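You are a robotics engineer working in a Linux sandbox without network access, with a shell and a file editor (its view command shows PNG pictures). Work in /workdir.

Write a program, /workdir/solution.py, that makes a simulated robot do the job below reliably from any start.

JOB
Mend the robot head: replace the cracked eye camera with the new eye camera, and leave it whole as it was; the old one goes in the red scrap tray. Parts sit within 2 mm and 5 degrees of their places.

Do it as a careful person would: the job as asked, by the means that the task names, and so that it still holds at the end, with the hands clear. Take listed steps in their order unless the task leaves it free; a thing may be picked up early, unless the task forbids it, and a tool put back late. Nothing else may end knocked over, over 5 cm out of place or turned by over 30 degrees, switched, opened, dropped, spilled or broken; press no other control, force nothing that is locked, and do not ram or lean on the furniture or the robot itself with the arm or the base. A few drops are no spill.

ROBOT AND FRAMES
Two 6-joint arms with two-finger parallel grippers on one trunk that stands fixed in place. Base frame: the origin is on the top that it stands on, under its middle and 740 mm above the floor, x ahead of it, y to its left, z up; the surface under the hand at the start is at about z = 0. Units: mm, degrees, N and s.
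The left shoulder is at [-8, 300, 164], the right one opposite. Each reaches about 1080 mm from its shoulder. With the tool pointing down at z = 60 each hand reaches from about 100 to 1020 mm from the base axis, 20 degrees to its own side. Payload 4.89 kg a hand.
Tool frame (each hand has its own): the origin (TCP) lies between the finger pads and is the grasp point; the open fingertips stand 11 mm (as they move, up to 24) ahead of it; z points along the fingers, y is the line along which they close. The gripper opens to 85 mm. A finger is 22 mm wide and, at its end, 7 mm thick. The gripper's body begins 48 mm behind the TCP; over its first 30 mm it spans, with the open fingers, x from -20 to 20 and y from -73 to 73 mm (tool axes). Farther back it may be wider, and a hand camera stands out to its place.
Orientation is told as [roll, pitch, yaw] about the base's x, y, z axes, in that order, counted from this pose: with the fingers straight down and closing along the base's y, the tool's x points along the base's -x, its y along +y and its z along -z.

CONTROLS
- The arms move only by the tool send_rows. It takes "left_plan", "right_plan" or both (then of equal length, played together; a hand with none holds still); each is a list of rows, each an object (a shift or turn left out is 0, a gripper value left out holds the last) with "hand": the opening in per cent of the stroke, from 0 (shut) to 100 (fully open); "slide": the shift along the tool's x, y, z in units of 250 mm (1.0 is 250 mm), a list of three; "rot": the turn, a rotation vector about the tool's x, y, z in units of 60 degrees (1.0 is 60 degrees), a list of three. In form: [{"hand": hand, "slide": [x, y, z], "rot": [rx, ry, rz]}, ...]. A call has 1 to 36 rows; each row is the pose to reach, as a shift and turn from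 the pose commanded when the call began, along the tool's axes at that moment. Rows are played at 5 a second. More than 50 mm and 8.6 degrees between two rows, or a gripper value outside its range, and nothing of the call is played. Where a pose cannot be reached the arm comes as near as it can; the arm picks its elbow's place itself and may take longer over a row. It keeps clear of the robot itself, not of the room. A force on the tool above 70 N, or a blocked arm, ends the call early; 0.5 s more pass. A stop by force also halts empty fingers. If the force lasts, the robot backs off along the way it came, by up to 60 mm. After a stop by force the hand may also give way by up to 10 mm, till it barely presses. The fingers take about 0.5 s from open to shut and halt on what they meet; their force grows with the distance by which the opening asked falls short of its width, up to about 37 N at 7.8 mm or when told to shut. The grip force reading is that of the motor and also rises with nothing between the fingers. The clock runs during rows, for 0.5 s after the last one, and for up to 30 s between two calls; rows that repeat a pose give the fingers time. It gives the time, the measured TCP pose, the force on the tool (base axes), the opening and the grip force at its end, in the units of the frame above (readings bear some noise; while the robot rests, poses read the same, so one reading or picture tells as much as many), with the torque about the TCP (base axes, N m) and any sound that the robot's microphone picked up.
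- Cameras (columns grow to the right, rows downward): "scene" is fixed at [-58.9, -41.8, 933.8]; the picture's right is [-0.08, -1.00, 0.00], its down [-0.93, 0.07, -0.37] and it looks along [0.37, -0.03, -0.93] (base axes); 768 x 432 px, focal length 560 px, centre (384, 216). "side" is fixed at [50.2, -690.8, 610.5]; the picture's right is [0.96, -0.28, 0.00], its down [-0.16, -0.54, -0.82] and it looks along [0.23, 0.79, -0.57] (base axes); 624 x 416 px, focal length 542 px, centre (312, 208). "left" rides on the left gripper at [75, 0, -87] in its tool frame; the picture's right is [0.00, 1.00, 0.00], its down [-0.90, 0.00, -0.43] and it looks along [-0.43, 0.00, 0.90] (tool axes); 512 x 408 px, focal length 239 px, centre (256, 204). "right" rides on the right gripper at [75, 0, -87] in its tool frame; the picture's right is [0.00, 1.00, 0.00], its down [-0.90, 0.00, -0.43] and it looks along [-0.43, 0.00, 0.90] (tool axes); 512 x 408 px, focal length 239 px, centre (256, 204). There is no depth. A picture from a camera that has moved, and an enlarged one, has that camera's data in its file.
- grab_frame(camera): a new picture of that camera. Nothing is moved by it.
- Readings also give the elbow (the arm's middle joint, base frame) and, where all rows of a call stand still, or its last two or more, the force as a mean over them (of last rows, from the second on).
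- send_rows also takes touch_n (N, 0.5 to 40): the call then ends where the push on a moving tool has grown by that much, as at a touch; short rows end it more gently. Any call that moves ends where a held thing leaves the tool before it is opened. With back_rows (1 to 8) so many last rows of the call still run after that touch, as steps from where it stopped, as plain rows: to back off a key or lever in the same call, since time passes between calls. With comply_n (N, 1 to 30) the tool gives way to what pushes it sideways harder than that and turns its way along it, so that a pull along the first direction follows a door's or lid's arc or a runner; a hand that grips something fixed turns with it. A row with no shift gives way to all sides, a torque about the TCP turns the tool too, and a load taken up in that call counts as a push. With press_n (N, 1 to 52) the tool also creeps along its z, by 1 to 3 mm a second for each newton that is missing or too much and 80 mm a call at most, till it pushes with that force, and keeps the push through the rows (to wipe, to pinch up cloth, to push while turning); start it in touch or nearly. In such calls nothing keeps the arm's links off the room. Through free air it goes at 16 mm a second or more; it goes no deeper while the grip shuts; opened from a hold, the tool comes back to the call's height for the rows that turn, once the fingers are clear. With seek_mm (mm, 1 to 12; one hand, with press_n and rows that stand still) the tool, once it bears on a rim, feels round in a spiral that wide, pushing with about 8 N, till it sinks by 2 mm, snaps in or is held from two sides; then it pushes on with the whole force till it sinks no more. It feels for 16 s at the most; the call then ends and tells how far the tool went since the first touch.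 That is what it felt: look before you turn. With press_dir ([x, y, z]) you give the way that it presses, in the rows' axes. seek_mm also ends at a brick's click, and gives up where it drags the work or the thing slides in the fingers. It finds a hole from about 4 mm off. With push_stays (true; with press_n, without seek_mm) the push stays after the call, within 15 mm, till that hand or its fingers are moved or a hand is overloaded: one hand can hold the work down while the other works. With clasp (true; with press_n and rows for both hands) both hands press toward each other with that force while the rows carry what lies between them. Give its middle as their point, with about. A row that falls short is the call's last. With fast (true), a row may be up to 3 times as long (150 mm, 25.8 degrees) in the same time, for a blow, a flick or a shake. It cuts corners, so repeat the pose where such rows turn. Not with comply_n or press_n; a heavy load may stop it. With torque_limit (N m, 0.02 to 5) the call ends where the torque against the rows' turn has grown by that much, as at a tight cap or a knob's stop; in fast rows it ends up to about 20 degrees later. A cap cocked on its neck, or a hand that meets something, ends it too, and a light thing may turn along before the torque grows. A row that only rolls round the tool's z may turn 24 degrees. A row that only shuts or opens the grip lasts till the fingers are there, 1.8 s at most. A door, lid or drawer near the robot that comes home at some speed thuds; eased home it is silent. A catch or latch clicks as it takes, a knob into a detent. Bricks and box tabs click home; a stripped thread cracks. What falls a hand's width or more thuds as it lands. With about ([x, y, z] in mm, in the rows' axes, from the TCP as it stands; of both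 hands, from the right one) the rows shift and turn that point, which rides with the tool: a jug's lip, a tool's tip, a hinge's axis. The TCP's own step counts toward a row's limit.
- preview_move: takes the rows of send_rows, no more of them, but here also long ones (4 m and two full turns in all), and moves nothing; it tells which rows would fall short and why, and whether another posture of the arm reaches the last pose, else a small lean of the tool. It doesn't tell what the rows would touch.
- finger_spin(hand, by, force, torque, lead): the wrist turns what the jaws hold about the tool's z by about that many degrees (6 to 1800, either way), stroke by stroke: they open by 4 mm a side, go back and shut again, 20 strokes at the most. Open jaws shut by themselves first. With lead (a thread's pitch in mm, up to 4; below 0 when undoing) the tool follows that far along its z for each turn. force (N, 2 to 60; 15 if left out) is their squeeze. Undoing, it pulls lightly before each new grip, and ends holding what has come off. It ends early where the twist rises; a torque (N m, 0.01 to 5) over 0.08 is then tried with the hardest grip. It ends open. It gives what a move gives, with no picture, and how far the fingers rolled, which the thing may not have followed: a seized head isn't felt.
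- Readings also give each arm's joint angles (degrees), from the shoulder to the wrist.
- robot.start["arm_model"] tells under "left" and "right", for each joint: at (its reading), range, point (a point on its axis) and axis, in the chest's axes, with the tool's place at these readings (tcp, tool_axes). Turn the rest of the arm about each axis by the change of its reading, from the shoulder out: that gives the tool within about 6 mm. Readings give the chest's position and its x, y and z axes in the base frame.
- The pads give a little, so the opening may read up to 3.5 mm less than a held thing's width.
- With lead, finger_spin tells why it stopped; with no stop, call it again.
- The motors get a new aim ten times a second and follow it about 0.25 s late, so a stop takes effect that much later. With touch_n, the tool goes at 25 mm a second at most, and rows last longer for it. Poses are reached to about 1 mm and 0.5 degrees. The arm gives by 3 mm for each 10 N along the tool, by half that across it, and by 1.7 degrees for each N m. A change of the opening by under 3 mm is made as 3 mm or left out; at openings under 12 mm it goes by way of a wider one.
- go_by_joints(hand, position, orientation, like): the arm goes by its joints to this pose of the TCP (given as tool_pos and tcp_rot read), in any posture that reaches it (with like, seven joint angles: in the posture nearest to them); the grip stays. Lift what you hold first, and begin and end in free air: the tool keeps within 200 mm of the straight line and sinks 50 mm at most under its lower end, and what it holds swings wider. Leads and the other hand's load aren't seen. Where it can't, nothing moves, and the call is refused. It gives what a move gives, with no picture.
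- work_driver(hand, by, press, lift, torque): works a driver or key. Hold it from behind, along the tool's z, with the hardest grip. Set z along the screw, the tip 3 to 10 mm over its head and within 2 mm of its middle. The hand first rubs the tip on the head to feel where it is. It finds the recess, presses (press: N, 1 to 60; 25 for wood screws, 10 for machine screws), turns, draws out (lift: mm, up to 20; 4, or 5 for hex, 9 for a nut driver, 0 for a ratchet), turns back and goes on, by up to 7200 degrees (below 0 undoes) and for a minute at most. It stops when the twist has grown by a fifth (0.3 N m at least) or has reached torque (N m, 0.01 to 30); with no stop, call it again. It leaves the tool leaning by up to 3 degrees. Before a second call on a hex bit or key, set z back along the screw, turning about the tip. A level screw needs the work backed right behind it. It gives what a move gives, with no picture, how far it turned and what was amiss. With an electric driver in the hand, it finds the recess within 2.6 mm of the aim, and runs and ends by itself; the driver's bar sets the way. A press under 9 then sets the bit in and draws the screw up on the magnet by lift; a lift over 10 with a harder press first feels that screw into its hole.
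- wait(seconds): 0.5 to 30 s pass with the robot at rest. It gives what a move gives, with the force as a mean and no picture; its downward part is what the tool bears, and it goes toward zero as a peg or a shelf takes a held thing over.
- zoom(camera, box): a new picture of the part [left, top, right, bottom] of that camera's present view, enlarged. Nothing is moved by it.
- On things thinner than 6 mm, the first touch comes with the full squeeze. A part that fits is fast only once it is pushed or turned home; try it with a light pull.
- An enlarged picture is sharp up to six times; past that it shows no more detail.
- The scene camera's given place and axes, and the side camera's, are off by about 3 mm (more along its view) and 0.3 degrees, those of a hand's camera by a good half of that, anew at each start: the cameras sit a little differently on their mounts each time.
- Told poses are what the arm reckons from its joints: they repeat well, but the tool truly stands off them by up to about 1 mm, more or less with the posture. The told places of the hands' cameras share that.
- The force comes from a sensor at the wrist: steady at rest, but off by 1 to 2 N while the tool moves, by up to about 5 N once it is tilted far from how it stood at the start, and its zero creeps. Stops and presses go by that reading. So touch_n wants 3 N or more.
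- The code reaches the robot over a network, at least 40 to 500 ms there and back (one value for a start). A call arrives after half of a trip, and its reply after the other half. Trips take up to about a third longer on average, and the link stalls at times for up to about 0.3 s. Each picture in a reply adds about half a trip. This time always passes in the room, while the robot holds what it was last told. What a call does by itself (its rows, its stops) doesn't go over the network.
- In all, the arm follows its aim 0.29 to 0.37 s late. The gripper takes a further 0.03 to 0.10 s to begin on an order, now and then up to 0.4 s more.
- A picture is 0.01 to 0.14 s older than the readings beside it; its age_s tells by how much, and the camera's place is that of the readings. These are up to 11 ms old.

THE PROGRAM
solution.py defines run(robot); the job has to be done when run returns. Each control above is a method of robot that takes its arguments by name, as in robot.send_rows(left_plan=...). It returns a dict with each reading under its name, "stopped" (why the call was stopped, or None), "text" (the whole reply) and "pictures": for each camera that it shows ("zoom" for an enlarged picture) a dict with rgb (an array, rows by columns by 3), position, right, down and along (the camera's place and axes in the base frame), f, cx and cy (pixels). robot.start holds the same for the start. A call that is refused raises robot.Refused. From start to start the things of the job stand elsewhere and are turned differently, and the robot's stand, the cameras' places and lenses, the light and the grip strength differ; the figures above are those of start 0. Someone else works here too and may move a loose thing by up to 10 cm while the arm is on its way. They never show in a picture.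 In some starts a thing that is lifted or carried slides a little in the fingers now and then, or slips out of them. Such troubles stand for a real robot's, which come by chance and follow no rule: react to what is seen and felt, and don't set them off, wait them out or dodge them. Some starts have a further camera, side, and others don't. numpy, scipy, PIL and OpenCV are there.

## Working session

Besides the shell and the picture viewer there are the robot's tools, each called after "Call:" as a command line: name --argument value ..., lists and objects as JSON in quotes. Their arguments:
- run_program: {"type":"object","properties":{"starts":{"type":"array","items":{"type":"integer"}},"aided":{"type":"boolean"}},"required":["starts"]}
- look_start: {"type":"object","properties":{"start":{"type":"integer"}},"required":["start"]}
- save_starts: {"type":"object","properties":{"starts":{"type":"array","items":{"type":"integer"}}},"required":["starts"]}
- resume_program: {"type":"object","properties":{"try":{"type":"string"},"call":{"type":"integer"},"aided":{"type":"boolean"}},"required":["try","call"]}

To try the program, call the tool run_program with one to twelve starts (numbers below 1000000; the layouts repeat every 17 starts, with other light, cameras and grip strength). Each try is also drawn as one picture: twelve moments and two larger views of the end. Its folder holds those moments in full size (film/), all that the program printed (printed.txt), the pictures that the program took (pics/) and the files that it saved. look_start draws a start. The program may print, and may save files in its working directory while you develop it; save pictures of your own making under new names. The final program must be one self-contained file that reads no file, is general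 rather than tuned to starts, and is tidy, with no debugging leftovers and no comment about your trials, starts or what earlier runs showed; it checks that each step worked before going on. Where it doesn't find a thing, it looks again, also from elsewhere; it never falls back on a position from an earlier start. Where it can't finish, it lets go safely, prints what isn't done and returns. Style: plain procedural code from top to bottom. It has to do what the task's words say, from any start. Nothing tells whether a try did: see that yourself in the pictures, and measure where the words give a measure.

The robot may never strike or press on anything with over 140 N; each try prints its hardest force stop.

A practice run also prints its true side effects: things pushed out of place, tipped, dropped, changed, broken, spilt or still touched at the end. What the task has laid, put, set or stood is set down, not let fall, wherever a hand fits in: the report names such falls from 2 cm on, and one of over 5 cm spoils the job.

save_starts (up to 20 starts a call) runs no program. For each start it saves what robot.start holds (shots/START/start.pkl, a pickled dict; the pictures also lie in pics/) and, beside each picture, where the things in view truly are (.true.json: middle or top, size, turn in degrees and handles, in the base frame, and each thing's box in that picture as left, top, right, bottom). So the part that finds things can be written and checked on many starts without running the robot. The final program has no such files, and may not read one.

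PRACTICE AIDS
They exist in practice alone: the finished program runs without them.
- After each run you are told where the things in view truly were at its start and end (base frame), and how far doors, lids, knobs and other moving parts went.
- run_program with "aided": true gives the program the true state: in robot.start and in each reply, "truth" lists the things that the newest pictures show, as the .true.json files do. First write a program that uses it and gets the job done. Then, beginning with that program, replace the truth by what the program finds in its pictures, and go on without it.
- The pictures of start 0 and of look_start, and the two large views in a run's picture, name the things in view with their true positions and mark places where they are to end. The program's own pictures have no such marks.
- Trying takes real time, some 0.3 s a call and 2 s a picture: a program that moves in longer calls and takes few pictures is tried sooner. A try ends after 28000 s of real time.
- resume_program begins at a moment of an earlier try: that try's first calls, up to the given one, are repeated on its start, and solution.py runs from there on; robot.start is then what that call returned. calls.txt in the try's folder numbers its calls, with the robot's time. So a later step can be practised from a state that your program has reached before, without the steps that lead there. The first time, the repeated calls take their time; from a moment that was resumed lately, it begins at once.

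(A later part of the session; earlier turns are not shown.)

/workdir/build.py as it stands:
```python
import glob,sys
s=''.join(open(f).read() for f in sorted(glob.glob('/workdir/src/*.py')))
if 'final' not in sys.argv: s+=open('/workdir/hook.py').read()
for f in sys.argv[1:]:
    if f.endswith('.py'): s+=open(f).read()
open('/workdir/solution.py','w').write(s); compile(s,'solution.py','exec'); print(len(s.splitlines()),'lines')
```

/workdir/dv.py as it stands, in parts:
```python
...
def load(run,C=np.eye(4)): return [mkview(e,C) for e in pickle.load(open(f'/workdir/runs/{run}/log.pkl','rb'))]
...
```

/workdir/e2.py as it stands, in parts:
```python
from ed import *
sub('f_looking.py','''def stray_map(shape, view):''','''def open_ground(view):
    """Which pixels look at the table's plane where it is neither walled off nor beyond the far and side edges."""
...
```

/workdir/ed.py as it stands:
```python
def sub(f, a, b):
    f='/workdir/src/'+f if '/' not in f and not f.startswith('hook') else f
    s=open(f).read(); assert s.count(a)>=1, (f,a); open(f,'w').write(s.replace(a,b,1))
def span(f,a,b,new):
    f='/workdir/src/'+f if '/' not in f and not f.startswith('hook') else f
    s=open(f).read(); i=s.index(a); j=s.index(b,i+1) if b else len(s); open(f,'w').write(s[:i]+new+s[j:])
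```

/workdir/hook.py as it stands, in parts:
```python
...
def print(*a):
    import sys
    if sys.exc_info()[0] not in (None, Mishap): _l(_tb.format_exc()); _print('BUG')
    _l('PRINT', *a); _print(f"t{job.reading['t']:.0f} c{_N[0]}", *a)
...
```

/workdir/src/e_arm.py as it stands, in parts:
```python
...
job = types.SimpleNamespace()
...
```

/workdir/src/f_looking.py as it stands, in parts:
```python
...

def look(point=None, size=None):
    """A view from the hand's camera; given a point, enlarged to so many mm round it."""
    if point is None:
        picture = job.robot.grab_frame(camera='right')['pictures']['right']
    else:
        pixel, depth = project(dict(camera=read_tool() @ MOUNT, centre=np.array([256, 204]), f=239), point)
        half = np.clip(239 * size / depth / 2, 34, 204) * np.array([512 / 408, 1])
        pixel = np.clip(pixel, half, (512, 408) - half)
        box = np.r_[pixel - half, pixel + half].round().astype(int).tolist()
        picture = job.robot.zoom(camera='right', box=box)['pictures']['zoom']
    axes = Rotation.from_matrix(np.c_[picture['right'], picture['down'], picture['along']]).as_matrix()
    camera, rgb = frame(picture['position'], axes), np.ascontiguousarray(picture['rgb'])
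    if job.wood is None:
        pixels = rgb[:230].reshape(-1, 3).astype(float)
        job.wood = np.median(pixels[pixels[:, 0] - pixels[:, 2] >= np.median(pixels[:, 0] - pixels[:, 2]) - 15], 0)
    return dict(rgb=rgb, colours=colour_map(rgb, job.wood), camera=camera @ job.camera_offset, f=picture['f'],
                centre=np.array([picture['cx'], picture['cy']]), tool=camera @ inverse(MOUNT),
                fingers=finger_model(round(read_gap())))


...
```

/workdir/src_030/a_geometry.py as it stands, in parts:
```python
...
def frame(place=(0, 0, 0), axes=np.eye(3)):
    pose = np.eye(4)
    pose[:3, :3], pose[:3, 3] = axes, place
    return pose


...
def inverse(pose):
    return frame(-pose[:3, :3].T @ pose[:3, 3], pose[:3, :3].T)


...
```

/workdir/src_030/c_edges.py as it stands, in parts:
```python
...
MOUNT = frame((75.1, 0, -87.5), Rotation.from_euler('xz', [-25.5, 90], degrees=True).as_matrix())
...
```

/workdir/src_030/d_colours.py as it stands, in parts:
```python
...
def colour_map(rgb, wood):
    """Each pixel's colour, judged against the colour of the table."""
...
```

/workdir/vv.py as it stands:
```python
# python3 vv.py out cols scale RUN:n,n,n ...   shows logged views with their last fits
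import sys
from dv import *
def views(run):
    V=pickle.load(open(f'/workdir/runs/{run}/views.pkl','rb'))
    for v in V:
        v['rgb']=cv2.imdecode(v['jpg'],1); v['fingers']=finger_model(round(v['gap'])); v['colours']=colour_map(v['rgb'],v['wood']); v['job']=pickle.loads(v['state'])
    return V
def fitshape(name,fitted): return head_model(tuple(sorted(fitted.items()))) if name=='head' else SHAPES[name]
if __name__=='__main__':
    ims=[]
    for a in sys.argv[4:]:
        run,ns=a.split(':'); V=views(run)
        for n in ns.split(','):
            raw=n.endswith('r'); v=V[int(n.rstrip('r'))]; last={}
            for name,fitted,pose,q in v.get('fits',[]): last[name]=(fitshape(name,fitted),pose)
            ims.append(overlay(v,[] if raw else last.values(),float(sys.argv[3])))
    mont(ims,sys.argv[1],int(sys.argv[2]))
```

```bash
cd /workdir && cat src/c_edges.py; sed -n 75,200p src/d_colours.py; python3 - <<'EOF'
import cv2,glob,numpy as np
for f in sorted(glob.glob('runs/042_start5001/pics/*.png')):
    im=cv2.imread(f); print(f[-14:],im.reshape(-1,3).mean(0).round(1), np.percentile(im,[1,50,99]))
EOF
```

```text
# ---------------------------------------------------------------- measuring by edges

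MOUNT = frame((75.1, 0, -87.5), Rotation.from_euler('xz', [-25.5, 90], degrees=True).as_matrix())
RESTING = np.r_[15, 15, 0.7, np.radians([0.2, 0.2, 15])]
LOOSE = np.r_[8, 8, 4, np.radians([8, 8, 15])]
SEATED = np.r_[0.5, 0.5, 2, np.radians([1, 1, 1])]
IN_HAND = np.r_[4, 0.6, 4, np.radians([0.7, 6, 0.7])]
MOUNT_SPREAD = np.r_[1.5, 1.5, 2, np.radians([0.2, 0.2, 0.2])]


def project(view, points):
    """Pixels and depths of points of the base frame."""
    local = apply(inverse(view['camera']), points)
    depth = np.maximum(local[..., 2], 1.0)
    return view['centre'] + view['f'] * local[..., :2] / depth[..., None], depth


def in_picture(view, pixels, margin=0):
    size = np.array(view['rgb'].shape[1::-1])
    return np.all((pixels >= margin) & (pixels < size - 1 - margin), axis=-1)


def visible_edges(shape, pose, view, others):
    """Numbers of the edge points that show in the view as an outline or as a sharp crease."""
    eye, points = view['camera'][:3, 3], apply(pose, shape['points'])
    rays = unit(apply(inverse(pose), eye) - shape['points'])
    first, second = (rays * shape['first']).sum(1), (rays * shape['second']).sum(1)
    sharp = (shape['first'] * shape['second']).sum(1) < 0.8
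    shown = ((first > 0) != (second > 0)) | (sharp & (first > 0))
    shown &= (np.abs((rays * shape['along']).sum(1)) < 0.95) & in_picture(view, project(view, points)[0], 3)
    numbers = np.flatnonzero(shown)
    for cover, place in [(shape, pose), (view['fingers'], view['tool']), *others]:
        numbers = numbers[~hidden(points[numbers], eye, cover, place)]
    return numbers


def edge_matches(shape, pose, view, others, reach):
    """For each visible edge point: the picture's edges within reach across it, and how a move shifts it."""
    numbers = visible_edges(shape, pose, view, others)
    if not len(numbers):
        return None
    points = apply(pose, shape['points'][numbers])
    pixels, depth = project(view, points)
    along = unit(project(view, points + 0.1 * shape['along'][numbers] @ pose[:3, :3].T)[0] - pixels)
    across = along[:, ::-1] * [1, -1]
    scale = view['f'] / depth
    step = max(reach * np.median(scale) / 12, 0.5)
    image = cv2.GaussianBlur(view['rgb'].astype(np.float32), (0, 0), max(0.8 * step, 0.9))
    offsets = np.arange(-14, 15) * step
    profile = 0
    for side in (-2, 0, 2):
        grid = (pixels + side * step * along - 0.5)[:, None] + offsets[:, None] * across[:, None]
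        profile += cv2.remap(image, grid.astype(np.float32), None, cv2.INTER_LINEAR,
                             borderMode=cv2.BORDER_REPLICATE) / 3
    slope = norm(profile[:, 2:] - profile[:, :-2]) * max(1 / step, 1)
    before, middle, after = slope[:, :-2], slope[:, 1:-1], slope[:, 2:]
    contrast = middle / (profile[:, 2:-2].mean(2) + 25)
    strength = ((middle > before) & (middle >= after)) * np.clip((contrast - 0.03) / 0.12, 0, 1)
    vertex = np.clip((after - before) / (2 * np.maximum(2 * middle - before - after, 1e-6)), -0.5, 0.5)
    local = apply(inverse(view['camera']), points)
    push = np.c_[across, -(across * local[:, :2]).sum(1) / depth]
    in_base = push @ view['camera'][:3, :3].T
    return dict(numbers=numbers, found=(offsets[2:-2] + vertex * step) / scale[:, None], strength=strength,
                weight=shape['weight'][numbers], blur=0.6 / scale,
                by_pose=np.c_[in_base, np.cross(points - pose[:3, 3], in_base)],
                by_camera=-np.c_[push, np.cross(local, push)])


def settle(matches, moves, known, reach):
    """The step, in units of the prior's spread, that brings the edge points onto the picture's edges."""
    found, strength, weight, blur = (np.concatenate([m[key] for m in matches])
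                                     for key in ('found', 'strength', 'weight', 'blur'))
    step = np.zeros(len(known))
    for width in reach * np.geomspace(0.5, 0.17, 10):
        miss = found - (moves @ step)[:, None]
        belief = strength * np.exp(-0.5 * (miss / np.hypot(width, blur)[:, None]) ** 2)
        trust = weight * belief.sum(1) / (belief.sum(1) + 0.15) / (0.3 + width ** 2)
        aim = (belief * found).sum(1) / (belief.sum(1) + 1e-9)
        step = np.linalg.solve(moves.T * trust @ moves + np.eye(len(known)), moves.T @ (trust * aim) - known)
    near = np.abs(found - (moves @ step)[:, None]) < 0.45 + blur[:, None]
    return step, weight @ np.minimum(2 * (strength * near).max(1), 1) / (weight.sum() + 3)


def fit(shape, pose, views, spread, reaches, others=(), axes=np.eye(3)):
    """The pose near the given one that matches the views best, and the share of edges that it explains.

    spread tells how far it may shift along and turn about the given axes.
    """
    basis, moved, support = np.kron(np.eye(2), axes) * spread, np.zeros(6), 0.0
    for reach in reaches:
        matches = [m for m in (edge_matches(shape, pose, view, others, reach) for view in views) if m]
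        if not matches:
            return pose, 0.0
        step, support = settle(matches, np.vstack([m['by_pose'] for m in matches]) @ basis, moved, reach)
        moved += step
        pose = displaced(pose, basis @ step)
    return pose, support


def displaced(pose, step):
    """The pose shifted along the base's axes and turned about its own origin."""
    return frame(pose[:3, 3] + step[:3], twist(step)[:3, :3] @ pose[:3, :3])


def fit_with_mount(shape, pose, views):
    """The pose of a resting thing together with the camera's offset from its told place."""
    offset, moved = np.eye(4), np.zeros(12)
    spread = np.r_[RESTING * [1, 1, 0.4, 1, 1, 1], MOUNT_SPREAD]
    for reach in (5, 3, 2, 1.3, 1, 1):
        matches = [m for m in (edge_matches(shape, pose, dict(view, camera=view['camera'] @ offset), (), reach)
                               for view in views) if m]
        moves = np.vstack([np.c_[m['by_pose'], m['by_camera']] for m in matches]) * spread
        step, support = settle(matches, moves, moved, reach)
        moved += step
        pose, offset = displaced(pose, (step * spread)[:6]), offset @ twist((step * spread)[6:])
    return pose, offset, support


        score += ((toward @ normals.T).clip(0) * match).mean(1)
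    return score


def likeness(shape, pose, views, others=(), shown=0.0):
    """How well the shape's visible skin agrees with the views, colour by colour: 1 at best, -1 at worst.

    It counts for less where not even the share shown of the shape is in sight.
    """
    points, normals = apply(pose, shape['skin'] + 0.1 * shape['normals']), shape['normals'] @ pose[:3, :3].T
    total, weight = 0.0, 3.0
    for view in views:
        eye = view['camera'][:3, 3]
        seen = colours_at(colours_without(view, ()), project(view, points)[0])
        facing = (unit(eye - points) * normals).sum(1).clip(0) * (seen != UNSEEN)
        for cover, place in [(shape, pose), *others]:
            facing[facing > 0] *= ~hidden(points[facing > 0], eye, cover, place)
        shaded = (shape['colours'] == LIGHT) & (normals[:, 2] < 0.5) & (seen == DARK)
        total += facing @ np.where(shaded, 0.3, AGREEMENT[shape['colours'], seen].clip(-1, 1))
        weight += facing.sum()
    return total / max(weight, shown * len(views) * len(points) / 4)


def scattered(poses, centre, spread):
    """The poses, each shifted and turned about its point centre by a random step of that spread."""
    steps = DICE.normal(size=(len(poses), 6)) * spread
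    moved = poses.copy()
    moved[:, :3, :3] = Rotation.from_rotvec(steps[:, 3:]).as_matrix() @ poses[:, :3, :3]
    moved[:, :3, 3] += steps[:, :3] + (poses[:, :3, :3] - moved[:, :3, :3]) @ centre
    return moved


def climb(shape, poses, score, spread, climbers):
    """Improves the best of the poses, each on its own, and gives the clearly different ones, best first."""
    scores = np.concatenate([score(part) for part in np.array_split(poses, len(poses) // 3000 + 1)])
    for size in np.geomspace(1, 0.15, 12):
        best = np.argsort(-scores)[:climbers]
        tries = scattered(np.repeat(poses[best], 14, axis=0), shape['middle'], size * spread)
        tries[::14] = poses[best]
        scores = score(tries).reshape(-1, 14)
        poses, scores = tries[14 * np.arange(len(best)) + scores.argmax(1)], scores.max(1)
        climbers = max(int(climbers * 0.88), 12)
    different = []
    for pose in poses[np.argsort(-scores)]:
        if all(np.any(np.array(apart(pose, other)) > (shape['radius'] / 4, 20)) for other in different):
            different.append(pose)
    return different


def best_fit(shape, poses, views, spread, reaches, others, axes=np.eye(3), shown=0.0):
    """Measures each of the poses by edges and gives the best with its quality, which is 1 at best."""
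    results = [fit(shape, pose, views, spread, reaches, others, axes) for pose in poses]
    results = [(pose, (support + likeness(shape, pose, views, others, shown)) / 2) for pose, support in results]
    return max(results, key=lambda result: result[1])


def find_upright(shape, views, low, high, others=()):
    """Finds a large thing that stands on the table with its origin between low and high."""
    maps = [colours_without(view, others) for view in views]
    top = shape['skin'] + 0.1 * shape['normals']
    numbers = np.flatnonzero((shape['normals'][:, 2] > 0.4) & ~hidden(top, (0, 0, 1e4), shape, np.eye(4)))[:130]
    places = np.array([(x, y, 0) for x in np.arange(low[0], high[0], 14) for y in np.arange(low[1], high[1], 14)])
    above = places + (0, 0, np.median(shape['skin'][numbers, 2]))
    seen = np.array([colours_at(colours, project(view, above)[0]) for view, colours in zip(views, maps)])
    places = places[((seen != WOOD) & (seen != UNSEEN)).any(0) & (seen != WOOD).all(0)]
    if not len(places):
        return None, 0.0
    poses = np.tile([turn('z', yaw) for yaw in range(0, 360, 15)], (len(places), 1, 1))
    poses[:, :3, 3] = np.repeat(places, 24, axis=0)
    poses = climb(shape, poses, lambda poses: agreement(shape, poses, views, maps, numbers),
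                  np.array([7, 7, 0, 0, 0, 0.12]), 120)
    return best_fit(shape, poses[:5], views, RESTING, (9, 5, 3, 2), others)


def stable_attitudes(shape):
    """The clearly different ways in which the shape can lie on a level surface."""
    planes, centre = ConvexHull(shape['corners']).equations, shape['skin'].mean(0)
    feet = centre - (planes @ np.r_[centre, 1])[:, None] * planes[:, :3]
    overhang, normals = (feet @ planes[:, :3].T + planes[:, 3]).max(1), []
    for number in np.argsort(overhang):
        if overhang[number] < 0.3 and all(planes[number, :3] @ other < 0.93 for other in normals):
            normals.append(planes[number, :3])
    return [Rotation.align_vectors([-UP], [normal])[0] for normal in normals]


def find_loose(shape, views, point, others, seats):
    """Finds a part that lies or leans near the point in any way, or has fallen into one of the seats."""
    maps = [colours_without(view, ()) + 10 * np.pad(painted(view, others), 1) for view in views]
    numbers, size = np.arange(200), shape['radius'] / 25
    spacing, hull = 2.5 * size, shape['corners'][ConvexHull(shape['corners']).vertices]
    grid = point + spacing * (np.indices((45, 45, 45)).reshape(3, -1).T - 22)
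    room = np.min([grid[:, 2], *(distance_to(grid, *other) for other in others)], axis=0).reshape(45, 45, 45)
    feelers = np.vstack([hull[::len(hull) // 30 + 1], shape['skin'][:20]])

    def air(poses):
        """How far the part hovers over the table and the others in these poses; below zero it reaches into them."""
        cells = (poses[:, :3, :3] @ feelers.T + poses[:, :3, 3:] - point[:, None]) / spacing + 22
        return ndimage.map_coordinates(room, cells.swapaxes(0, 1), order=1, mode='nearest').min(1)

    def score(poses):
        height = air(poses)
        unrest = (-1 - height).clip(0) + (height - 2).clip(0, 4)
        return agreement(shape, poses, views, maps, numbers, GAIN) / len(views) - 0.01 * unrest

    def search(rotations, middle, spread, turning, climbers):
        poses = np.tile(np.eye(4), (len(rotations), 1, 1))
        poses[:, :3, :3] = rotations.as_matrix()
        poses[:, :3, 3] = middle + DICE.normal(size=(len(poses), 3)) * spread - poses[:, :3, :3] @ shape['middle']
        return climb(shape, poses, score, np.r_[[3 * size] * 3, turning], climbers)

    def measured(poses, reaches):
        poses, quality = map(np.array, zip(*(best_fit(shape, [pose], views, LOOSE, reaches, others, shown=0.5)
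                                             for pose in poses)))
        quality -= 0.04 * (np.abs(air(poses)) - 2 * size).clip(0, 10)
        best = np.argmax(quality + 1.5 * score(poses))
        return poses[best], quality[best]

    leaning = search(Rotation.random(9000, random_state=DICE), point, 5 * size, (0.2, 0.2, 0.2), 200)[:7]
    middle, yaws = apply(leaning[0], shape['middle']), Rotation.from_rotvec(np.outer(np.arange(400), UP))
    lying = np.array([pose for attitude in stable_attitudes(shape)
                      for pose in search(yaws * attitude, middle, 3 * size, (0, 0, 0.2), 24)[:2]])
    pose, _ = measured(leaning + list(lying[np.argsort(-score(lying))[:9]]), (4 * size, 3, 2, 1.3, 1))
    turns = [pose @ turn('z' if shape is CAP else 'y', angle) for angle in (0, 90, 180, 270)]
    results = [best_fit(shape, [seat], views, SEATED, (3, 2, 1.3, 1), others) for seat in seats]
    return max(results + [measured(turns, (2 * size, 1.3, 1, 1))], key=lambda result: result[1])
s/000_left.png [ 90.8 100.9 105.5] [ 10. 104. 206.]
/000_right.png [26.9 31.9 36.1] [ 0. 34. 66.]
/000_scene.png [91.3 93.  90. ] [  7.  95. 169.]
s/000_side.png [90.2 93.  93.8] [  9.  93. 177.]
/001_right.png [28.6 33.9 38.2] [ 0. 36. 69.]
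/002_right.png [32.9 38.7 43.5] [ 1. 41. 78.]
/003_right.png [27.8 33.  37.2] [ 0. 35. 67.]
/004_right.png [27.8 32.9 37.1] [ 0. 35. 67.]
/010_right.png [28.  34.6 40.2] [ 1. 37. 70.]
/011_right.png [25.1 31.3 36.5] [ 1. 33. 65.]
/012_right.png [34.3 42.  48.5] [ 2. 44. 83.]
/013_right.png [28.6 35.3 41. ] [ 2. 37. 72.]
s/015_zoom.png [29.7 39.8 45.7] [ 6. 39. 65.]
s/016_zoom.png [28.7 38.6 44.4] [ 6. 38. 63.]
```

```bash
cd /workdir && cat > t42.py <<'EOF'
import pickle,glob,cv2,numpy as np
R=[]
for f in glob.glob('shots/*/start.pkl'):
    s=pickle.load(open(f,'rb')); n=int(f.split('/')[1])
    for c in ('left','right'):
        rgb=s['pictures'][c]['rgb'].astype(np.float32); g=rgb.mean(2)
        px=rgb[:230].reshape(-1,3); wood=np.median(px[px[:,0]-px[:,2]>=np.median(px[:,0]-px[:,2])-15],0)
        hp=g-cv2.GaussianBlur(g,(0,0),1.2); noise=np.percentile(np.abs(hp[:230]),40)/wood.mean()*130
        gx=np.abs(np.diff(g,axis=1))[230:]; g2=np.abs(g[:,4:]-g[:,:-4])[230:]
        sharp=np.percentile(gx,99.7)/np.percentile(g2,99)
        R.append((f'{n}{c[0]}',wood.mean(),wood[0]/wood[2],wood[1]/wood[0],noise,sharp,(rgb>=254).any(2).mean()))
for k,name in enumerate('level R/B G/R noise sharp sat'.split(),1):
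    o=sorted(R,key=lambda r:r[k]); print(name,[(r[0],round(float(r[k]),2)) for r in o[:4]],round(float(o[len(o)//2][k]),2),[(r[0],round(float(r[k]),2)) for r in o[-4:]])
EOF
python3 t42.py
cat > /tmp/e3.py <<'EOF'
from ed import *
sub('f_looking.py',"""    camera, rgb = frame(picture['position'], axes), np.ascontiguousarray(picture['rgb'])
    if job.wood is None:
        pixels = rgb[:230].reshape(-1, 3).astype(float)
        job.wood = np.median(pixels[pixels[:, 0] - pixels[:, 2] >= np.median(pixels[:, 0] - pixels[:, 2]) - 15], 0)
    return dict(rgb=rgb, colours=colour_map(rgb, job.wood), camera=camera @ job.camera_offset, f=picture['f'],
                centre=np.array([picture['cx'], picture['cy']]), tool=camera @ inverse(MOUNT),
""","""    if job.wood is None:
        job.wood = table_colour(picture['rgb'])
    gain = max(115 / job.wood.mean(), 1)
    camera, rgb = frame(picture['position'], axes), cv2.convertScaleAbs(picture['rgb'], alpha=gain)
    return dict(rgb=rgb, colours=colour_map(rgb, gain * job.wood), camera=camera @ job.camera_offset, f=picture['f'],
                centre=np.array([picture['cx'], picture['cy']]), tool=camera @ inverse(MOUNT),
""")
sub('f_looking.py',"""def look(point=None, size=None):
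    \"\"\"A view from the hand's camera; given a point, enlarged to so many mm round it.\"\"\"""","""def table_colour(rgb):
    \"\"\"The table's colour in a picture whose upper part shows mostly table.\"\"\"
    pixels = rgb[:230].reshape(-1, 3).astype(float)
    warmth = pixels[:, 0] - pixels[:, 2]
    return np.median(pixels[warmth >= 0.67 * np.median(warmth)], axis=0)


def look(point=None, size=None):
    \"\"\"A view from the hand's camera, brightened if that is dim; given a point, enlarged to so many mm round it.\"\"\"""")
EOF
python3 /tmp/e3.py; grep -n "table_colour" src/*.py
```

```text
level [('5001r', 36.33), ('114l', 82.33), ('5051l', 90.33), ('5017l', 95.33)] 123.0 [('140l', 160.0), ('11r', 163.0), ('157r', 169.0), ('160r', 172.0)]
R/B [('114l', 1.12), ('5045l', 1.18), ('5078l', 1.23), ('5052l', 1.25)] 1.46 [('128r', 1.75), ('5001r', 1.77), ('5075l', 1.78), ('123l', 1.95)]
G/R [('123l', 0.73), ('5075l', 0.77), ('5009l', 0.79), ('2l', 0.79)] 0.87 [('5052r', 0.94), ('5078l', 0.97), ('114l', 0.98), ('5045l', 1.02)]
noise [('140r', 0.28), ('5020l', 0.31), ('3r', 0.32), ('5034r', 0.33)] 0.65 [('5061l', 1.4), ('5002r', 1.41), ('5052r', 1.42), ('5001r', 2.27)]
sharp [('5007r', 0.4), ('8l', 0.41), ('13l', 0.42), ('5017l', 0.42)] 0.65 [('5073r', 1.09), ('0l', 1.09), ('5055r', 1.1), ('5043r', 1.15)]
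sat [('5058l', 0.0), ('5058r', 0.0), ('5030l', 0.0), ('5030r', 0.0)] 0.0 [('11r', 0.0), ('160r', 0.0), ('139l', 0.0), ('14l', 0.01)]
src/f_looking.py:11:def table_colour(rgb):
src/f_looking.py:30:        job.wood = table_colour(picture['rgb'])
src/f_looking.py:84:def table_colours(view):
src/f_looking.py:93:    seen = np.array([table_colours(view) for view in views])
```

Call:
run_program --starts '[5052,160]' --aided true

```text
start 5052: the program ran to its end; ended at 10 s after 14 calls; force stops 0; side effects: none; picture: runs/043_start5052/film.png
truly, at the start (base frame, mm): robot head middle [248.0, -67.0, 56.0], turned -45.0 degrees; skull cap middle [265.0, -51.0, 101.0], turned -45.0 degrees; eye camera middle [226.0, -60.0, 89.0], turned -45.0 degrees; eye camera middle [203.0, -220.0, 15.0], turned -163.0 degrees; pointed ear middle [257.0, -12.0, 127.0], turned -45.0 degrees; pointed ear middle [304.0, -58.0, 127.0], turned -45.0 degrees; cracked eye camera middle [256.0, -89.0, 89.0], turned -45.0 degrees; head scrap top [244.0, 135.0, 4.0], turned -94.0 degrees; head leaflet middle [587.0, -121.0, 133.0], turned -78.0 degrees; spare eye board middle [283.0, -244.0, 14.0], turned -89.0 degrees; red scrap tray middle [244.0, 135.0, 14.0], turned -94.0 degrees; red blade fuse middle [528.0, -262.0, 628.0], turned -90.0 degrees; green blade fuse middle [528.0, -206.0, 628.0], turned -90.0 degrees; yellow blade fuse middle [528.0, -318.0, 628.0], turned -90.0 degrees; fuse and relay board middle [590.0, -290.0, 614.0], turned -90.0 degrees; red processor module middle [615.0, -218.0, 624.0], turned -90.0 degrees
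truly, at the end (base frame, mm): robot head middle [248.0, -67.0, 56.0], turned -45.0 degrees; skull cap middle [265.0, -51.0, 101.0], turned -45.0 degrees; eye camera middle [226.0, -60.0, 89.0], turned -45.0 degrees; eye camera middle [203.0, -220.0, 15.0], turned -163.0 degrees; pointed ear middle [257.0, -12.0, 127.0], turned -45.0 degrees; pointed ear middle [304.0, -58.0, 127.0], turned -45.0 degrees; cracked eye camera middle [256.0, -89.0, 89.0], turned -45.0 degrees; head scrap top [244.0, 135.0, 4.0], turned -94.0 degrees; spare eye board middle [283.0, -244.0, 14.0], turned -89.0 degrees; red scrap tray middle [244.0, 135.0, 14.0], turned -94.0 degrees; head leaflet middle [587.0, -121.0, 133.0], turned -78.0 degrees
[110, 91, 93, 107]
[96, 93, 99, 90]
[92, 98, 91, 100]
[122, 103]

start 160: the program ran to its end; ended at 10 s after 14 calls; force stops 0; side effects: none; picture: runs/043_start160/film.png
truly, at the start (base frame, mm): robot head middle [239.0, -4.0, 56.0], turned -92.0 degrees; skull cap middle [262.0, -4.0, 101.0], turned -92.0 degrees; eye camera middle [229.0, 18.0, 89.0], turned -92.0 degrees; eye camera middle [131.0, -263.0, 13.0], turned -161.0 degrees; pointed ear middle [285.0, 28.0, 127.0], turned -92.0 degrees; pointed ear middle [283.0, -38.0, 127.0], turned -92.0 degrees; cracked eye camera middle [227.0, -24.0, 89.0], turned -92.0 degrees; head scrap top [153.0, 168.0, 4.0], turned -68.0 degrees; head leaflet middle [523.0, -4.0, 133.0], turned -87.0 degrees; spare eye board middle [199.0, -217.0, 14.0], turned -83.0 degrees; red scrap tray middle [153.0, 168.0, 14.0], turned -68.0 degrees; leg controller chassis middle [490.0, 0.0, 645.0], turned 0.0 degrees; fuse and relay board middle [490.0, -240.0, 614.0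], turned -90.0 degrees
truly, at the end (base frame, mm): robot head middle [239.0, -4.0, 56.0], turned -92.0 degrees; skull cap middle [262.0, -4.0, 101.0], turned -92.0 degrees; eye camera middle [229.0, 18.0, 89.0], turned -92.0 degrees; eye camera middle [131.0, -263.0, 13.0], turned -161.0 degrees; pointed ear middle [285.0, 28.0, 127.0], turned -92.0 degrees; pointed ear middle [283.0, -38.0, 127.0], turned -92.0 degrees; cracked eye camera middle [227.0, -24.0, 89.0], turned -92.0 degrees; head scrap top [153.0, 168.0, 4.0], turned -68.0 degrees; spare eye board middle [199.0, -217.0, 14.0], turned -83.0 degrees; head leaflet middle [523.0, -4.0, 133.0], turned -87.0 degrees; red scrap tray middle [153.0, 168.0, 14.0], turned -68.0 degrees; leg controller chassis middle [490.0, 0.0, 645.0], turned 0.0 degrees; fuse and relay board middle [490.0, -240.0, 614.0], turned -90.0 degrees
[123, 139, 121, 124]
[147, 151, 143, 138]
[142, 149, 125, 135]
[164, 159]
```

```bash
cd /workdir && sed -i 's/table_colour(/wood_colour(/' src/f_looking.py && grep -n "wood_colour\|table_colours" src/*.py && awk 'length>120' src/*.py; python3 build.py
```

```text
src/f_looking.py:11:def wood_colour(rgb):
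src/f_looking.py:30:        job.wood = wood_colour(picture['rgb'])
src/f_looking.py:84:def table_colours(view):
src/f_looking.py:93:    seen = np.array([table_colours(view) for view in views])
1920 lines
```

Call:
run_program --starts '[5001,5052,160,128,5007,5043]' --aided true

```text
start 5001: the program ran to its end; ended at 634 s after 437 calls; force stops 0; side effects: none; picture: runs/044_start5001/film.png
truly, at the start (base frame, mm): robot head middle [248.0, -67.0, 56.0], turned -45.0 degrees; skull cap middle [265.0, -51.0, 101.0], turned -45.0 degrees; eye camera middle [226.0, -60.0, 89.0], turned -45.0 degrees; eye camera middle [203.0, -220.0, 15.0], turned -163.0 degrees; pointed ear middle [257.0, -12.0, 127.0], turned -45.0 degrees; pointed ear middle [304.0, -58.0, 127.0], turned -45.0 degrees; cracked eye camera middle [256.0, -89.0, 89.0], turned -45.0 degrees; head scrap top [244.0, 135.0, 4.0], turned -94.0 degrees; purple motor card middle [532.0, 103.0, 635.0], turned -90.0 degrees; purple motor card middle [532.0, 159.0, 635.0], turned -90.0 degrees; green blade fuse middle [528.0, -206.0, 628.0], turned -90.0 degrees; purple motor card middle [532.0, 215.0, 635.0], turned -90.0 degrees; red blade fuse middle [528.0, -262.0, 628.0], turned -90.0 degrees; spare eye board middle [283.0, -244.0, 14.0], turned -89.0 degrees; motor card board middle [590.0, 190.0, 614.0], turned -90.0 degrees; head leaflet middle [587.0, -121.0, 133.0], turned -78.0 degrees
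truly, at the end (base frame, mm): robot head middle [248.0, -67.0, 56.0], turned -45.0 degrees; skull cap middle [264.0, -51.0, 101.0], turned -45.0 degrees; eye camera middle [226.0, -60.0, 89.0], turned -45.0 degrees; eye camera middle [256.0, -89.0, 89.0], turned -45.0 degrees; pointed ear middle [257.0, -12.0, 127.0], turned -45.0 degrees; pointed ear middle [304.0, -58.0, 127.0], turned -44.0 degrees; cracked eye camera middle [239.0, 127.0, 16.0], turned -40.0 degrees; head scrap top [244.0, 135.0, 4.0], turned -94.0 degrees; spare eye board middle [283.0, -244.0, 14.0], turned -89.0 degrees; red scrap tray middle [244.0, 135.0, 14.0], turned -94.0 degrees; head leaflet middle [587.0, -121.0, 133.0], turned -78.0 degrees; purple motor card middle [532.0, 271.0, 635.0], turned -90.0 degrees; motor card board middle [590.0, 190.0, 614.0], turned -90.0 degrees; purple motor card middle [532.0, 215.0, 635.0], turned -90.0 degrees; orange clamp bar middle [598.0, 190.0, 623.0], turned -90.0 degrees; purple motor card middle [532.0, 159.0, 635.0], turned -90.0 degrees
t126 c95 Trouble: the new eye is not where it was.
t627 c432 The head is mended and the cracked eye is in the tray.
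calls 437 views 84 real 853s

start 5052: the program ran to its end; ended at 465 s after 388 calls; force stops 0; side effects: none; picture: runs/044_start5052/film.png
truly, at the start (base frame, mm): robot head middle [248.0, -67.0, 56.0], turned -45.0 degrees; skull cap middle [265.0, -51.0, 101.0], turned -45.0 degrees; eye camera middle [226.0, -60.0, 89.0], turned -45.0 degrees; eye camera middle [203.0, -220.0, 15.0], turned -163.0 degrees; pointed ear middle [257.0, -12.0, 127.0], turned -45.0 degrees; pointed ear middle [304.0, -58.0, 127.0], turned -45.0 degrees; cracked eye camera middle [256.0, -89.0, 89.0], turned -45.0 degrees; head scrap top [244.0, 135.0, 4.0], turned -94.0 degrees; head leaflet middle [587.0, -121.0, 133.0], turned -78.0 degrees; spare eye board middle [283.0, -244.0, 14.0], turned -89.0 degrees; red scrap tray middle [244.0, 135.0, 14.0], turned -94.0 degrees; red blade fuse middle [528.0, -262.0, 628.0], turned -90.0 degrees; green blade fuse middle [528.0, -206.0, 628.0], turned -90.0 degrees; yellow blade fuse middle [528.0, -318.0, 628.0], turned -90.0 degrees; fuse and relay board middle [590.0, -290.0, 614.0], turned -90.0 degrees; red processor module middle [615.0, -218.0, 624.0], turned -90.0 degrees
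truly, at the end (base frame, mm): robot head middle [248.0, -67.0, 56.0], turned -45.0 degrees; skull cap middle [265.0, -50.0, 101.0], turned -45.0 degrees; eye camera middle [226.0, -60.0, 89.0], turned -45.0 degrees; eye camera middle [256.0, -89.0, 89.0], turned -44.0 degrees; pointed ear middle [257.0, -12.0, 127.0], turned -45.0 degrees; pointed ear middle [304.0, -58.0, 127.0], turned -45.0 degrees; cracked eye camera middle [237.0, 127.0, 16.0], turned -40.0 degrees; head scrap top [244.0, 135.0, 4.0], turned -94.0 degrees; spare eye board middle [283.0, -244.0, 14.0], turned -89.0 degrees; red scrap tray middle [244.0, 135.0, 14.0], turned -94.0 degrees; head leaflet middle [587.0, -121.0, 133.0], turned -78.0 degrees; red blade fuse middle [528.0, -262.0, 628.0], turned -90.0 degrees; green blade fuse middle [528.0, -206.0, 628.0], turned -90.0 degrees
t460 c383 The head is mended and the cracked eye is in the tray.
calls 388 views 77 real 652s

start 160: the program ran to its end; ended at 494 s after 367 calls; force stops 0; side effects: none; picture: runs/044_start160/film.png
truly, at the start (base frame, mm): robot head middle [239.0, -4.0, 56.0], turned -92.0 degrees; skull cap middle [262.0, -4.0, 101.0], turned -92.0 degrees; eye camera middle [229.0, 18.0, 89.0], turned -92.0 degrees; eye camera middle [131.0, -263.0, 13.0], turned -161.0 degrees; pointed ear middle [285.0, 28.0, 127.0], turned -92.0 degrees; pointed ear middle [283.0, -38.0, 127.0], turned -92.0 degrees; cracked eye camera middle [227.0, -24.0, 89.0], turned -92.0 degrees; head scrap top [153.0, 168.0, 4.0], turned -68.0 degrees; head leaflet middle [523.0, -4.0, 133.0], turned -87.0 degrees; spare eye board middle [199.0, -217.0, 14.0], turned -83.0 degrees; red scrap tray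 middle [153.0, 168.0, 14.0], turned -68.0 degrees; leg controller chassis middle [490.0, 0.0, 645.0], turned 0.0 degrees; fuse and relay board middle [490.0, -240.0, 614.0], turned -90.0 degrees
truly, at the end (base frame, mm): robot head middle [239.0, -4.0, 56.0], turned -92.0 degrees; skull cap middle [262.0, -5.0, 101.0], turned -92.0 degrees; eye camera middle [229.0, 18.0, 89.0], turned -92.0 degrees; eye camera middle [227.0, -24.0, 89.0], turned -92.0 degrees; pointed ear middle [285.0, 28.0, 127.0], turned -92.0 degrees; pointed ear middle [283.0, -38.0, 127.0], turned -92.0 degrees; cracked eye camera middle [153.0, 167.0, 16.0], turned 60.0 degrees; head scrap top [153.0, 169.0, 4.0], turned -68.0 degrees; spare eye board middle [199.0, -217.0, 14.0], turned -83.0 degrees; head leaflet middle [523.0, -4.0, 133.0], turned -87.0 degrees; red scrap tray middle [153.0, 169.0, 14.0], turned -68.0 degrees; fuse and relay board middle [490.0, -240.0, 614.0], turned -90.0 degrees
t488 c362 The head is mended and the cracked eye is in the tray.
calls 367 views 75 real 690s

start 128: the program ran to its end; ended at 570 s after 384 calls; force stops 0; side effects: none; picture: runs/044_start128/film.png
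truly, at the start (base frame, mm): robot head middle [233.0, -57.0, 56.0], turned -72.0 degrees; skull cap middle [255.0, -50.0, 101.0], turned -72.0 degrees; eye camera middle [216.0, -40.0, 89.0], turned -72.0 degrees; eye camera middle [210.0, -201.0, 23.0], turned -137.0 degrees; pointed ear middle [265.0, -12.0, 127.0], turned -72.0 degrees; pointed ear middle [286.0, -75.0, 127.0], turned -72.0 degrees; cracked eye camera middle [229.0, -80.0, 89.0], turned -72.0 degrees; head scrap top [160.0, 203.0, 4.0], turned -76.0 degrees; head leaflet middle [500.0, -131.0, 133.0], turned -95.0 degrees; red scrap tray middle [160.0, 203.0, 14.0], turned -76.0 degrees; spare eye board middle [199.0, -227.0, 14.0], turned -83.0 degrees; fuse and relay board middle [490.0, -290.0, 614.0], turned -90.0 degrees; leg controller chassis middle [490.0, -50.0, 645.0], turned 0.0 degrees
truly, at the end (base frame, mm): robot head middle [233.0, -57.0, 56.0], turned -72.0 degrees; skull cap middle [255.0, -50.0, 101.0], turned -72.0 degrees; eye camera middle [216.0, -40.0, 89.0], turned -72.0 degrees; eye camera middle [229.0, -80.0, 89.0], turned -72.0 degrees; pointed ear middle [266.0, -12.0, 127.0], turned -72.0 degrees; pointed ear middle [286.0, -75.0, 127.0], turned -72.0 degrees; cracked eye camera middle [163.0, 201.0, 16.0], turned 60.0 degrees; head scrap top [160.0, 203.0, 4.0], turned -76.0 degrees; spare eye board middle [199.0, -227.0, 14.0], turned -83.0 degrees; head leaflet middle [500.0, -131.0, 133.0], turned -95.0 degrees; red scrap tray middle [160.0, 203.0, 14.0], turned -76.0 degrees; fuse and relay board middle [490.0, -290.0, 614.0], turned -90.0 degrees
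t562 c379 The head is mended and the cracked eye is in the tray.
calls 384 views 80 real 763s

start 5007: the program ran to its end; ended at 674 s after 513 calls; force stops 0; side effects: none; picture: runs/044_start5007/film.png
truly, at the start (base frame, mm): robot head middle [233.0, -57.0, 56.0], turned -72.0 degrees; skull cap middle [255.0, -50.0, 101.0], turned -72.0 degrees; eye camera middle [216.0, -40.0, 89.0], turned -72.0 degrees; eye camera middle [210.0, -201.0, 23.0], turned -137.0 degrees; pointed ear middle [265.0, -12.0, 127.0], turned -72.0 degrees; pointed ear middle [286.0, -75.0, 127.0], turned -72.0 degrees; cracked eye camera middle [229.0, -80.0, 89.0], turned -72.0 degrees; head scrap top [160.0, 203.0, 4.0], turned -76.0 degrees; head leaflet middle [500.0, -131.0, 133.0], turned -95.0 degrees; spare eye board middle [199.0, -227.0, 14.0], turned -83.0 degrees; red scrap tray middle [160.0, 203.0, 14.0], turned -76.0 degrees; fuse and relay board middle [490.0, -290.0, 614.0], turned -90.0 degrees
truly, at the end (base frame, mm): robot head middle [233.0, -57.0, 56.0], turned -72.0 degrees; skull cap middle [255.0, -50.0, 101.0], turned -72.0 degrees; eye camera middle [216.0, -40.0, 89.0], turned -72.0 degrees; eye camera middle [229.0, -80.0, 89.0], turned -72.0 degrees; pointed ear middle [265.0, -12.0, 127.0], turned 108.0 degrees; pointed ear middle [286.0, -75.0, 127.0], turned -72.0 degrees; cracked eye camera middle [165.0, 199.0, 16.0], turned 60.0 degrees; head scrap top [160.0, 203.0, 4.0], turned -76.0 degrees; spare eye board middle [199.0, -227.0, 14.0], turned -83.0 degrees; head leaflet middle [500.0, -131.0, 133.0], turned -95.0 degrees; red scrap tray middle [160.0, 203.0, 14.0], turned -76.0 degrees; fuse and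 relay board middle [490.0, -290.0, 614.0], turned -90.0 degrees
t78 c67 Trouble: the new eye slipped out of the fingers.
t269 c209 Trouble: the right ear slipped out of the fingers.
t668 c508 The head is mended and the cracked eye is in the tray.
calls 513 views 103 real 908s

start 5043: the program ran to its end; ended at 590 s after 383 calls; force stops 0; side effects: none; picture: runs/044_start5043/film.png
truly, at the start (base frame, mm): robot head middle [315.0, -79.0, 56.0], turned -109.0 degrees; skull cap middle [337.0, -87.0, 101.0], turned -109.0 degrees; eye camera middle [311.0, -56.0, 89.0], turned -109.0 degrees; eye camera middle [314.0, -265.0, 23.0], turned 108.0 degrees; pointed ear middle [368.0, -62.0, 127.0], turned -109.0 degrees; pointed ear middle [347.0, -125.0, 127.0], turned -109.0 degrees; cracked eye camera middle [298.0, -95.0, 89.0], turned -109.0 degrees; head scrap top [266.0, 153.0, 4.0], turned -58.0 degrees; red scrap tray middle [266.0, 153.0, 14.0], turned -58.0 degrees; head leaflet middle [572.0, -47.0, 133.0], turned -88.0 degrees; spare eye board middle [299.0, -316.0, 14.0], turned -89.0 degrees
truly, at the end (base frame, mm): robot head middle [315.0, -79.0, 56.0], turned -109.0 degrees; skull cap middle [337.0, -87.0, 101.0], turned -109.0 degrees; eye camera middle [311.0, -56.0, 89.0], turned -109.0 degrees; eye camera middle [298.0, -95.0, 89.0], turned -109.0 degrees; pointed ear middle [368.0, -63.0, 127.0], turned -109.0 degrees; pointed ear middle [347.0, -125.0, 127.0], turned -109.0 degrees; cracked eye camera middle [249.0, 156.0, 16.0], turned -100.0 degrees; head scrap top [266.0, 153.0, 4.0], turned -58.0 degrees; spare eye board middle [299.0, -316.0, 14.0], turned -89.0 degrees; red scrap tray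 middle [266.0, 153.0, 14.0], turned -58.0 degrees; head leaflet middle [572.0, -47.0, 133.0], turned -88.0 degrees
t583 c378 The head is mended and the cracked eye is in the tray.
calls 383 views 80 real 745s
```

```bash
cd /workdir && grep -v '   play' runs/044_start5001/log.txt | grep -v preview | sed -n 8,48p | cut -c1-170; for s in 5001 5052 160 128 5007 5043; do echo $s $(grep ' fit ' runs/044_start$s/log.txt | sed -E 's/.*fit (.*) views.* q ([-0-9.]+) .*/\2 \1/' | sort -n | head -7 | tr '\n' ';'); done
```

```text
[36 c32]   fit board views [0, 1, 2] q 0.86 -> 282.9 -243.8 -1.2 -0.1 0.1 -89.6 moved 1.7 0.1
[36 c32] > make_handy new eye
[36 c32] > locate new eye
[36 c32]   stray ['205.0 -225.0 11.0 s0.56', '316.2 -42.3 122.7 s0.24', '271.3 -7.2 122.7 s0.20', '315.0 -5.0 11.0 s0.16']
[36 c32] > examine new eye
[49 c44]   loose at 205.0 -225.0 11.0
[49 c44]   fit new eye views [7, 8, 9] q 0.90 -> 203.8 -224.0 9.0 -89.5 0.0 -162.8 moved 0.0 0.0
[49 c54]   grasp new eye use 2 width 24 gap 29.5 in part -0.0 -19.3 -3.4 -180.0 -80.0 -90.0 lean 11
[49 c54] > pick_up new eye
[49 c64]   grasp new eye use 2 width 24 gap 29.5 in part -0.0 -19.3 -3.4 -180.0 -80.0 -90.0 lean 11
[72 c69]   fit new eye views [10] q 0.93 -> 204.2 -224.4 8.2 -90.5 -0.0 -162.9 moved 0.9 1.0
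[82 c75]   grip new eye view 11 use 2 -0.1 -19.9 -4.6 -179.8 -79.1 -90.4
[82 c77] > set_down
[103 c83]   grip new eye view 13 use 2 -0.1 -19.9 -4.6 -179.4 -79.1 -90.8
[114 c88]   fit new eye views [14] q 0.91 -> 397.1 -117.7 8.0 -90.5 0.0 -160.0 moved 0.6 0.5
[114 c89]   grasp new eye use 1 width 24 gap 35 in part -0.0 -19.5 13.8 0.0 -45.0 90.0 lean 45
[114 c89] > pick_up new eye
[114 c90]   grasp new eye use 1 width 24 gap 35 in part -0.0 -19.5 13.8 0.0 -45.0 90.0 lean 45
[126 c95]   fit new eye views [15] q -0.32 -> 396.8 -120.1 7.8 -90.3 -0.3 -153.6 moved 2.5 6.4
[126 c95] PRINT Trouble: the new eye is not where it was.
[126 c95] > recover
[135 c98] > survey
[146 c110]   fit head views [16, 17, 18] q 0.79 -> 265.3 -50.4 -0.4 0.1 -0.0 -45.0 moved 0.5 0.1
[146 c110]   fit tray views [16, 17, 18] q 0.74 -> 246.7 135.3 -3.8 -0.4 0.2 -94.6 moved 3.9 1.2
[146 c110]   fit board views [16, 17, 18] q 0.84 -> 282.7 -243.7 -1.1 -0.2 -0.1 -89.4 moved 1.2 0.3
[146 c110]   fit leaflet views [16, 17, 18] q 0.91 -> 586.4 -121.5 2.1 -0.7 -0.0 -78.5 moved 2.6 0.7
[146 c110] > locate new eye
[146 c110]   stray ['385.0 -35.0 11.0 s0.60', '316.4 -42.2 122.3 s0.37', '260.2 2.2 122.3 s0.17', '302.9 -57.3 163.5 s0.14', '355.0 -15.0 11.0 s0.14']
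[146 c110] > examine new eye
[159 c122]   loose at 385.0 -35.0 11.0
[159 c122]   fit new eye views [19, 20, 21] q 0.94 -> 378.6 -37.6 8.7 -89.6 -0.0 -159.4 moved 0.0 0.0
[159 c122] > make_handy new eye
[159 c123]   grasp new eye use 1 width 24 gap 35 in part -0.0 -18.1 12.4 0.0 -45.0 90.0 lean 45
[159 c123] > pick_up new eye
[159 c124]   grasp new eye use 1 width 24 gap 35 in part -0.0 -18.1 12.4 0.0 -45.0 90.0 lean 45
[179 c129]   fit new eye views [22] q 0.94 -> 378.6 -37.7 8.7 -89.6 0.1 -159.5 moved 0.1 0.2
[190 c135]   grip new eye view 23 use 1 -0.1 -18.0 12.4 -0.0 -44.6 90.0
[190 c147] > set_down
[204 c153]   grip new eye view 25 use 1 -0.1 -18.9 12.7 -0.1 -44.5 90.1
[215 c158]   fit new eye views [26] q 0.82 -> 398.1 -109.6 18.4 33.3 0.1 160.1 moved 12.5 33.5
[215 c159]   grasp new eye use 0 width 24 gap 35 in part 0.0 0.0 15.1 0.0 0.0 90.0 lean 33
5001 -0.32 new eye;0.72 tray;0.73 tray;0.74 left ear;0.74 tray;0.75 left ear;0.75 left ear;
5052 0.57 leaflet;0.72 tray;0.75 tray;0.78 board;0.82 cracked eye;0.82 head;0.84 head;
160 0.53 cracked eye;0.70 cracked eye;0.76 cracked eye;0.80 tray;0.82 tray;0.82 tray;0.83 cap;
128 0.74 cracked eye;0.75 cracked eye;0.78 cracked eye;0.81 board;0.81 tray;0.82 tray;0.84 board;
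5007 0.71 tray;0.72 left ear;0.73 tray;0.74 cracked eye;0.75 cracked eye;0.75 tray;0.75 tray;
5043 0.36 cracked eye;0.62 leaflet;0.74 tray;0.76 tray;0.79 board;0.79 board;0.79 head;
```

```bash
cd /workdir && for s in 160 5043 128; do grep 'cracked eye' runs/044_start$s/log.txt | grep -v grasp | cut -c1-150; done; cat t8.py | head -30
```

```text
[237 c173] > pull_out cracked eye
[241 c180]   fit cracked eye views [37] q 0.87 -> 232.9 -24.5 91.8 1.0 0.0 -92.0 moved 0.3 0.9
[269 c200]   grip cracked eye view 39 use 1 -0.2 -1.7 16.4 -0.0 -4.7 90.0
[280 c205]   fit cracked eye views [40] q 0.70 -> 149.5 169.4 21.4 27.6 0.2 60.5 moved 1.0 2.5
[280 c205] > examine cracked eye
[295 c219]   fit cracked eye views [41, 42, 43] q 0.76 -> 149.9 168.9 22.4 31.0 0.2 60.4 moved 0.0 0.0
[488 c362]   fit cracked eye views [74] q 0.53 -> 149.9 169.4 22.4 31.2 -0.1 59.7 moved 0.6 0.8
[488 c362] PRINT The head is mended and the cracked eye is in the tray.
[297 c190] > pull_out cracked eye
[303 c197]   fit cracked eye views [42] q 0.89 -> 304.0 -98.2 91.9 1.2 0.2 -108.9 moved 0.5 1.3
[332 c216]   grip cracked eye view 44 use 1 -0.5 0.8 16.6 -0.2 2.0 89.9
[344 c221]   fit cracked eye views [45] q 0.36 -> 267.4 152.8 22.5 0.2 -0.7 -101.0 moved 5.1 1.1
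[344 c221] > examine cracked eye
[358 c234]   fit cracked eye views [46, 47, 48] q 0.85 -> 252.8 154.8 22.7 34.5 0.0 -100.7 moved 0.0 0.0
[583 c378]   fit cracked eye views [79] q 0.80 -> 253.3 154.9 22.2 34.8 -0.3 -100.4 moved 0.7 0.5
[583 c378] PRINT The head is mended and the cracked eye is in the tray.
[293 c196] > pull_out cracked eye
[298 c203]   fit cracked eye views [42] q 0.87 -> 234.3 -78.8 91.8 1.2 -0.0 -72.3 moved 0.5 1.0
[330 c223]   grip cracked eye view 44 use 1 -0.1 -0.4 16.1 -0.1 2.2 90.2
[341 c228]   fit cracked eye views [45] q 0.74 -> 159.6 201.9 21.8 28.1 0.2 60.0 moved 3.8 2.9
[341 c228] > examine cracked eye
[357 c242]   fit cracked eye views [46, 47, 48] q 0.75 -> 160.1 201.8 22.6 31.1 -0.1 59.6 moved 0.0 0.0
[562 c379]   fit cracked eye views [79] q 0.78 -> 160.3 201.9 22.6 30.8 -0.2 60.2 moved 0.2 0.7
[562 c379] PRINT The head is mended and the cracked eye is in the tray.
from vv import *
PAL=np.array([[190,160,110],[0,200,0],[220,0,0],[255,140,0],[255,230,0],[0,80,255],[0,0,0],[255,255,255],[110,110,110],[255,0,255]],np.uint8)
if __name__=='__main__':
  ims=[]
  for a in sys.argv[1:]:
    run,ns=a.split(':'); V=views(run)
    for n in ns.split(','):
        v=V[int(n)]; last={}
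        for name,fitted,pose,q in v.get('fits',[]): last[name]=(fitshape(name,fitted),pose)
        last.pop('tray',None)
        ims+= [cv2.resize(overlay(v,last.values(),1),None,fx=.6,fy=.6), cv2.resize(PAL[v['colours']],None,fx=.6,fy=.6)]
  mont(ims,'m1.png',6)
```

```bash
cd /workdir && python3 build.py final && cp solution.py final_v2.py && cp -r src src_044 && awk 'length>120' solution.py; grep -n "open(\|pickle\|truth\|import " solution.py
```

```text
1851 lines
6:import functools
7:import itertools
8:import types
10:import cv2
11:import numpy as np
12:from scipy import ndimage
13:from scipy.spatial import ConvexHull
14:from scipy.spatial.transform import Rotation
```

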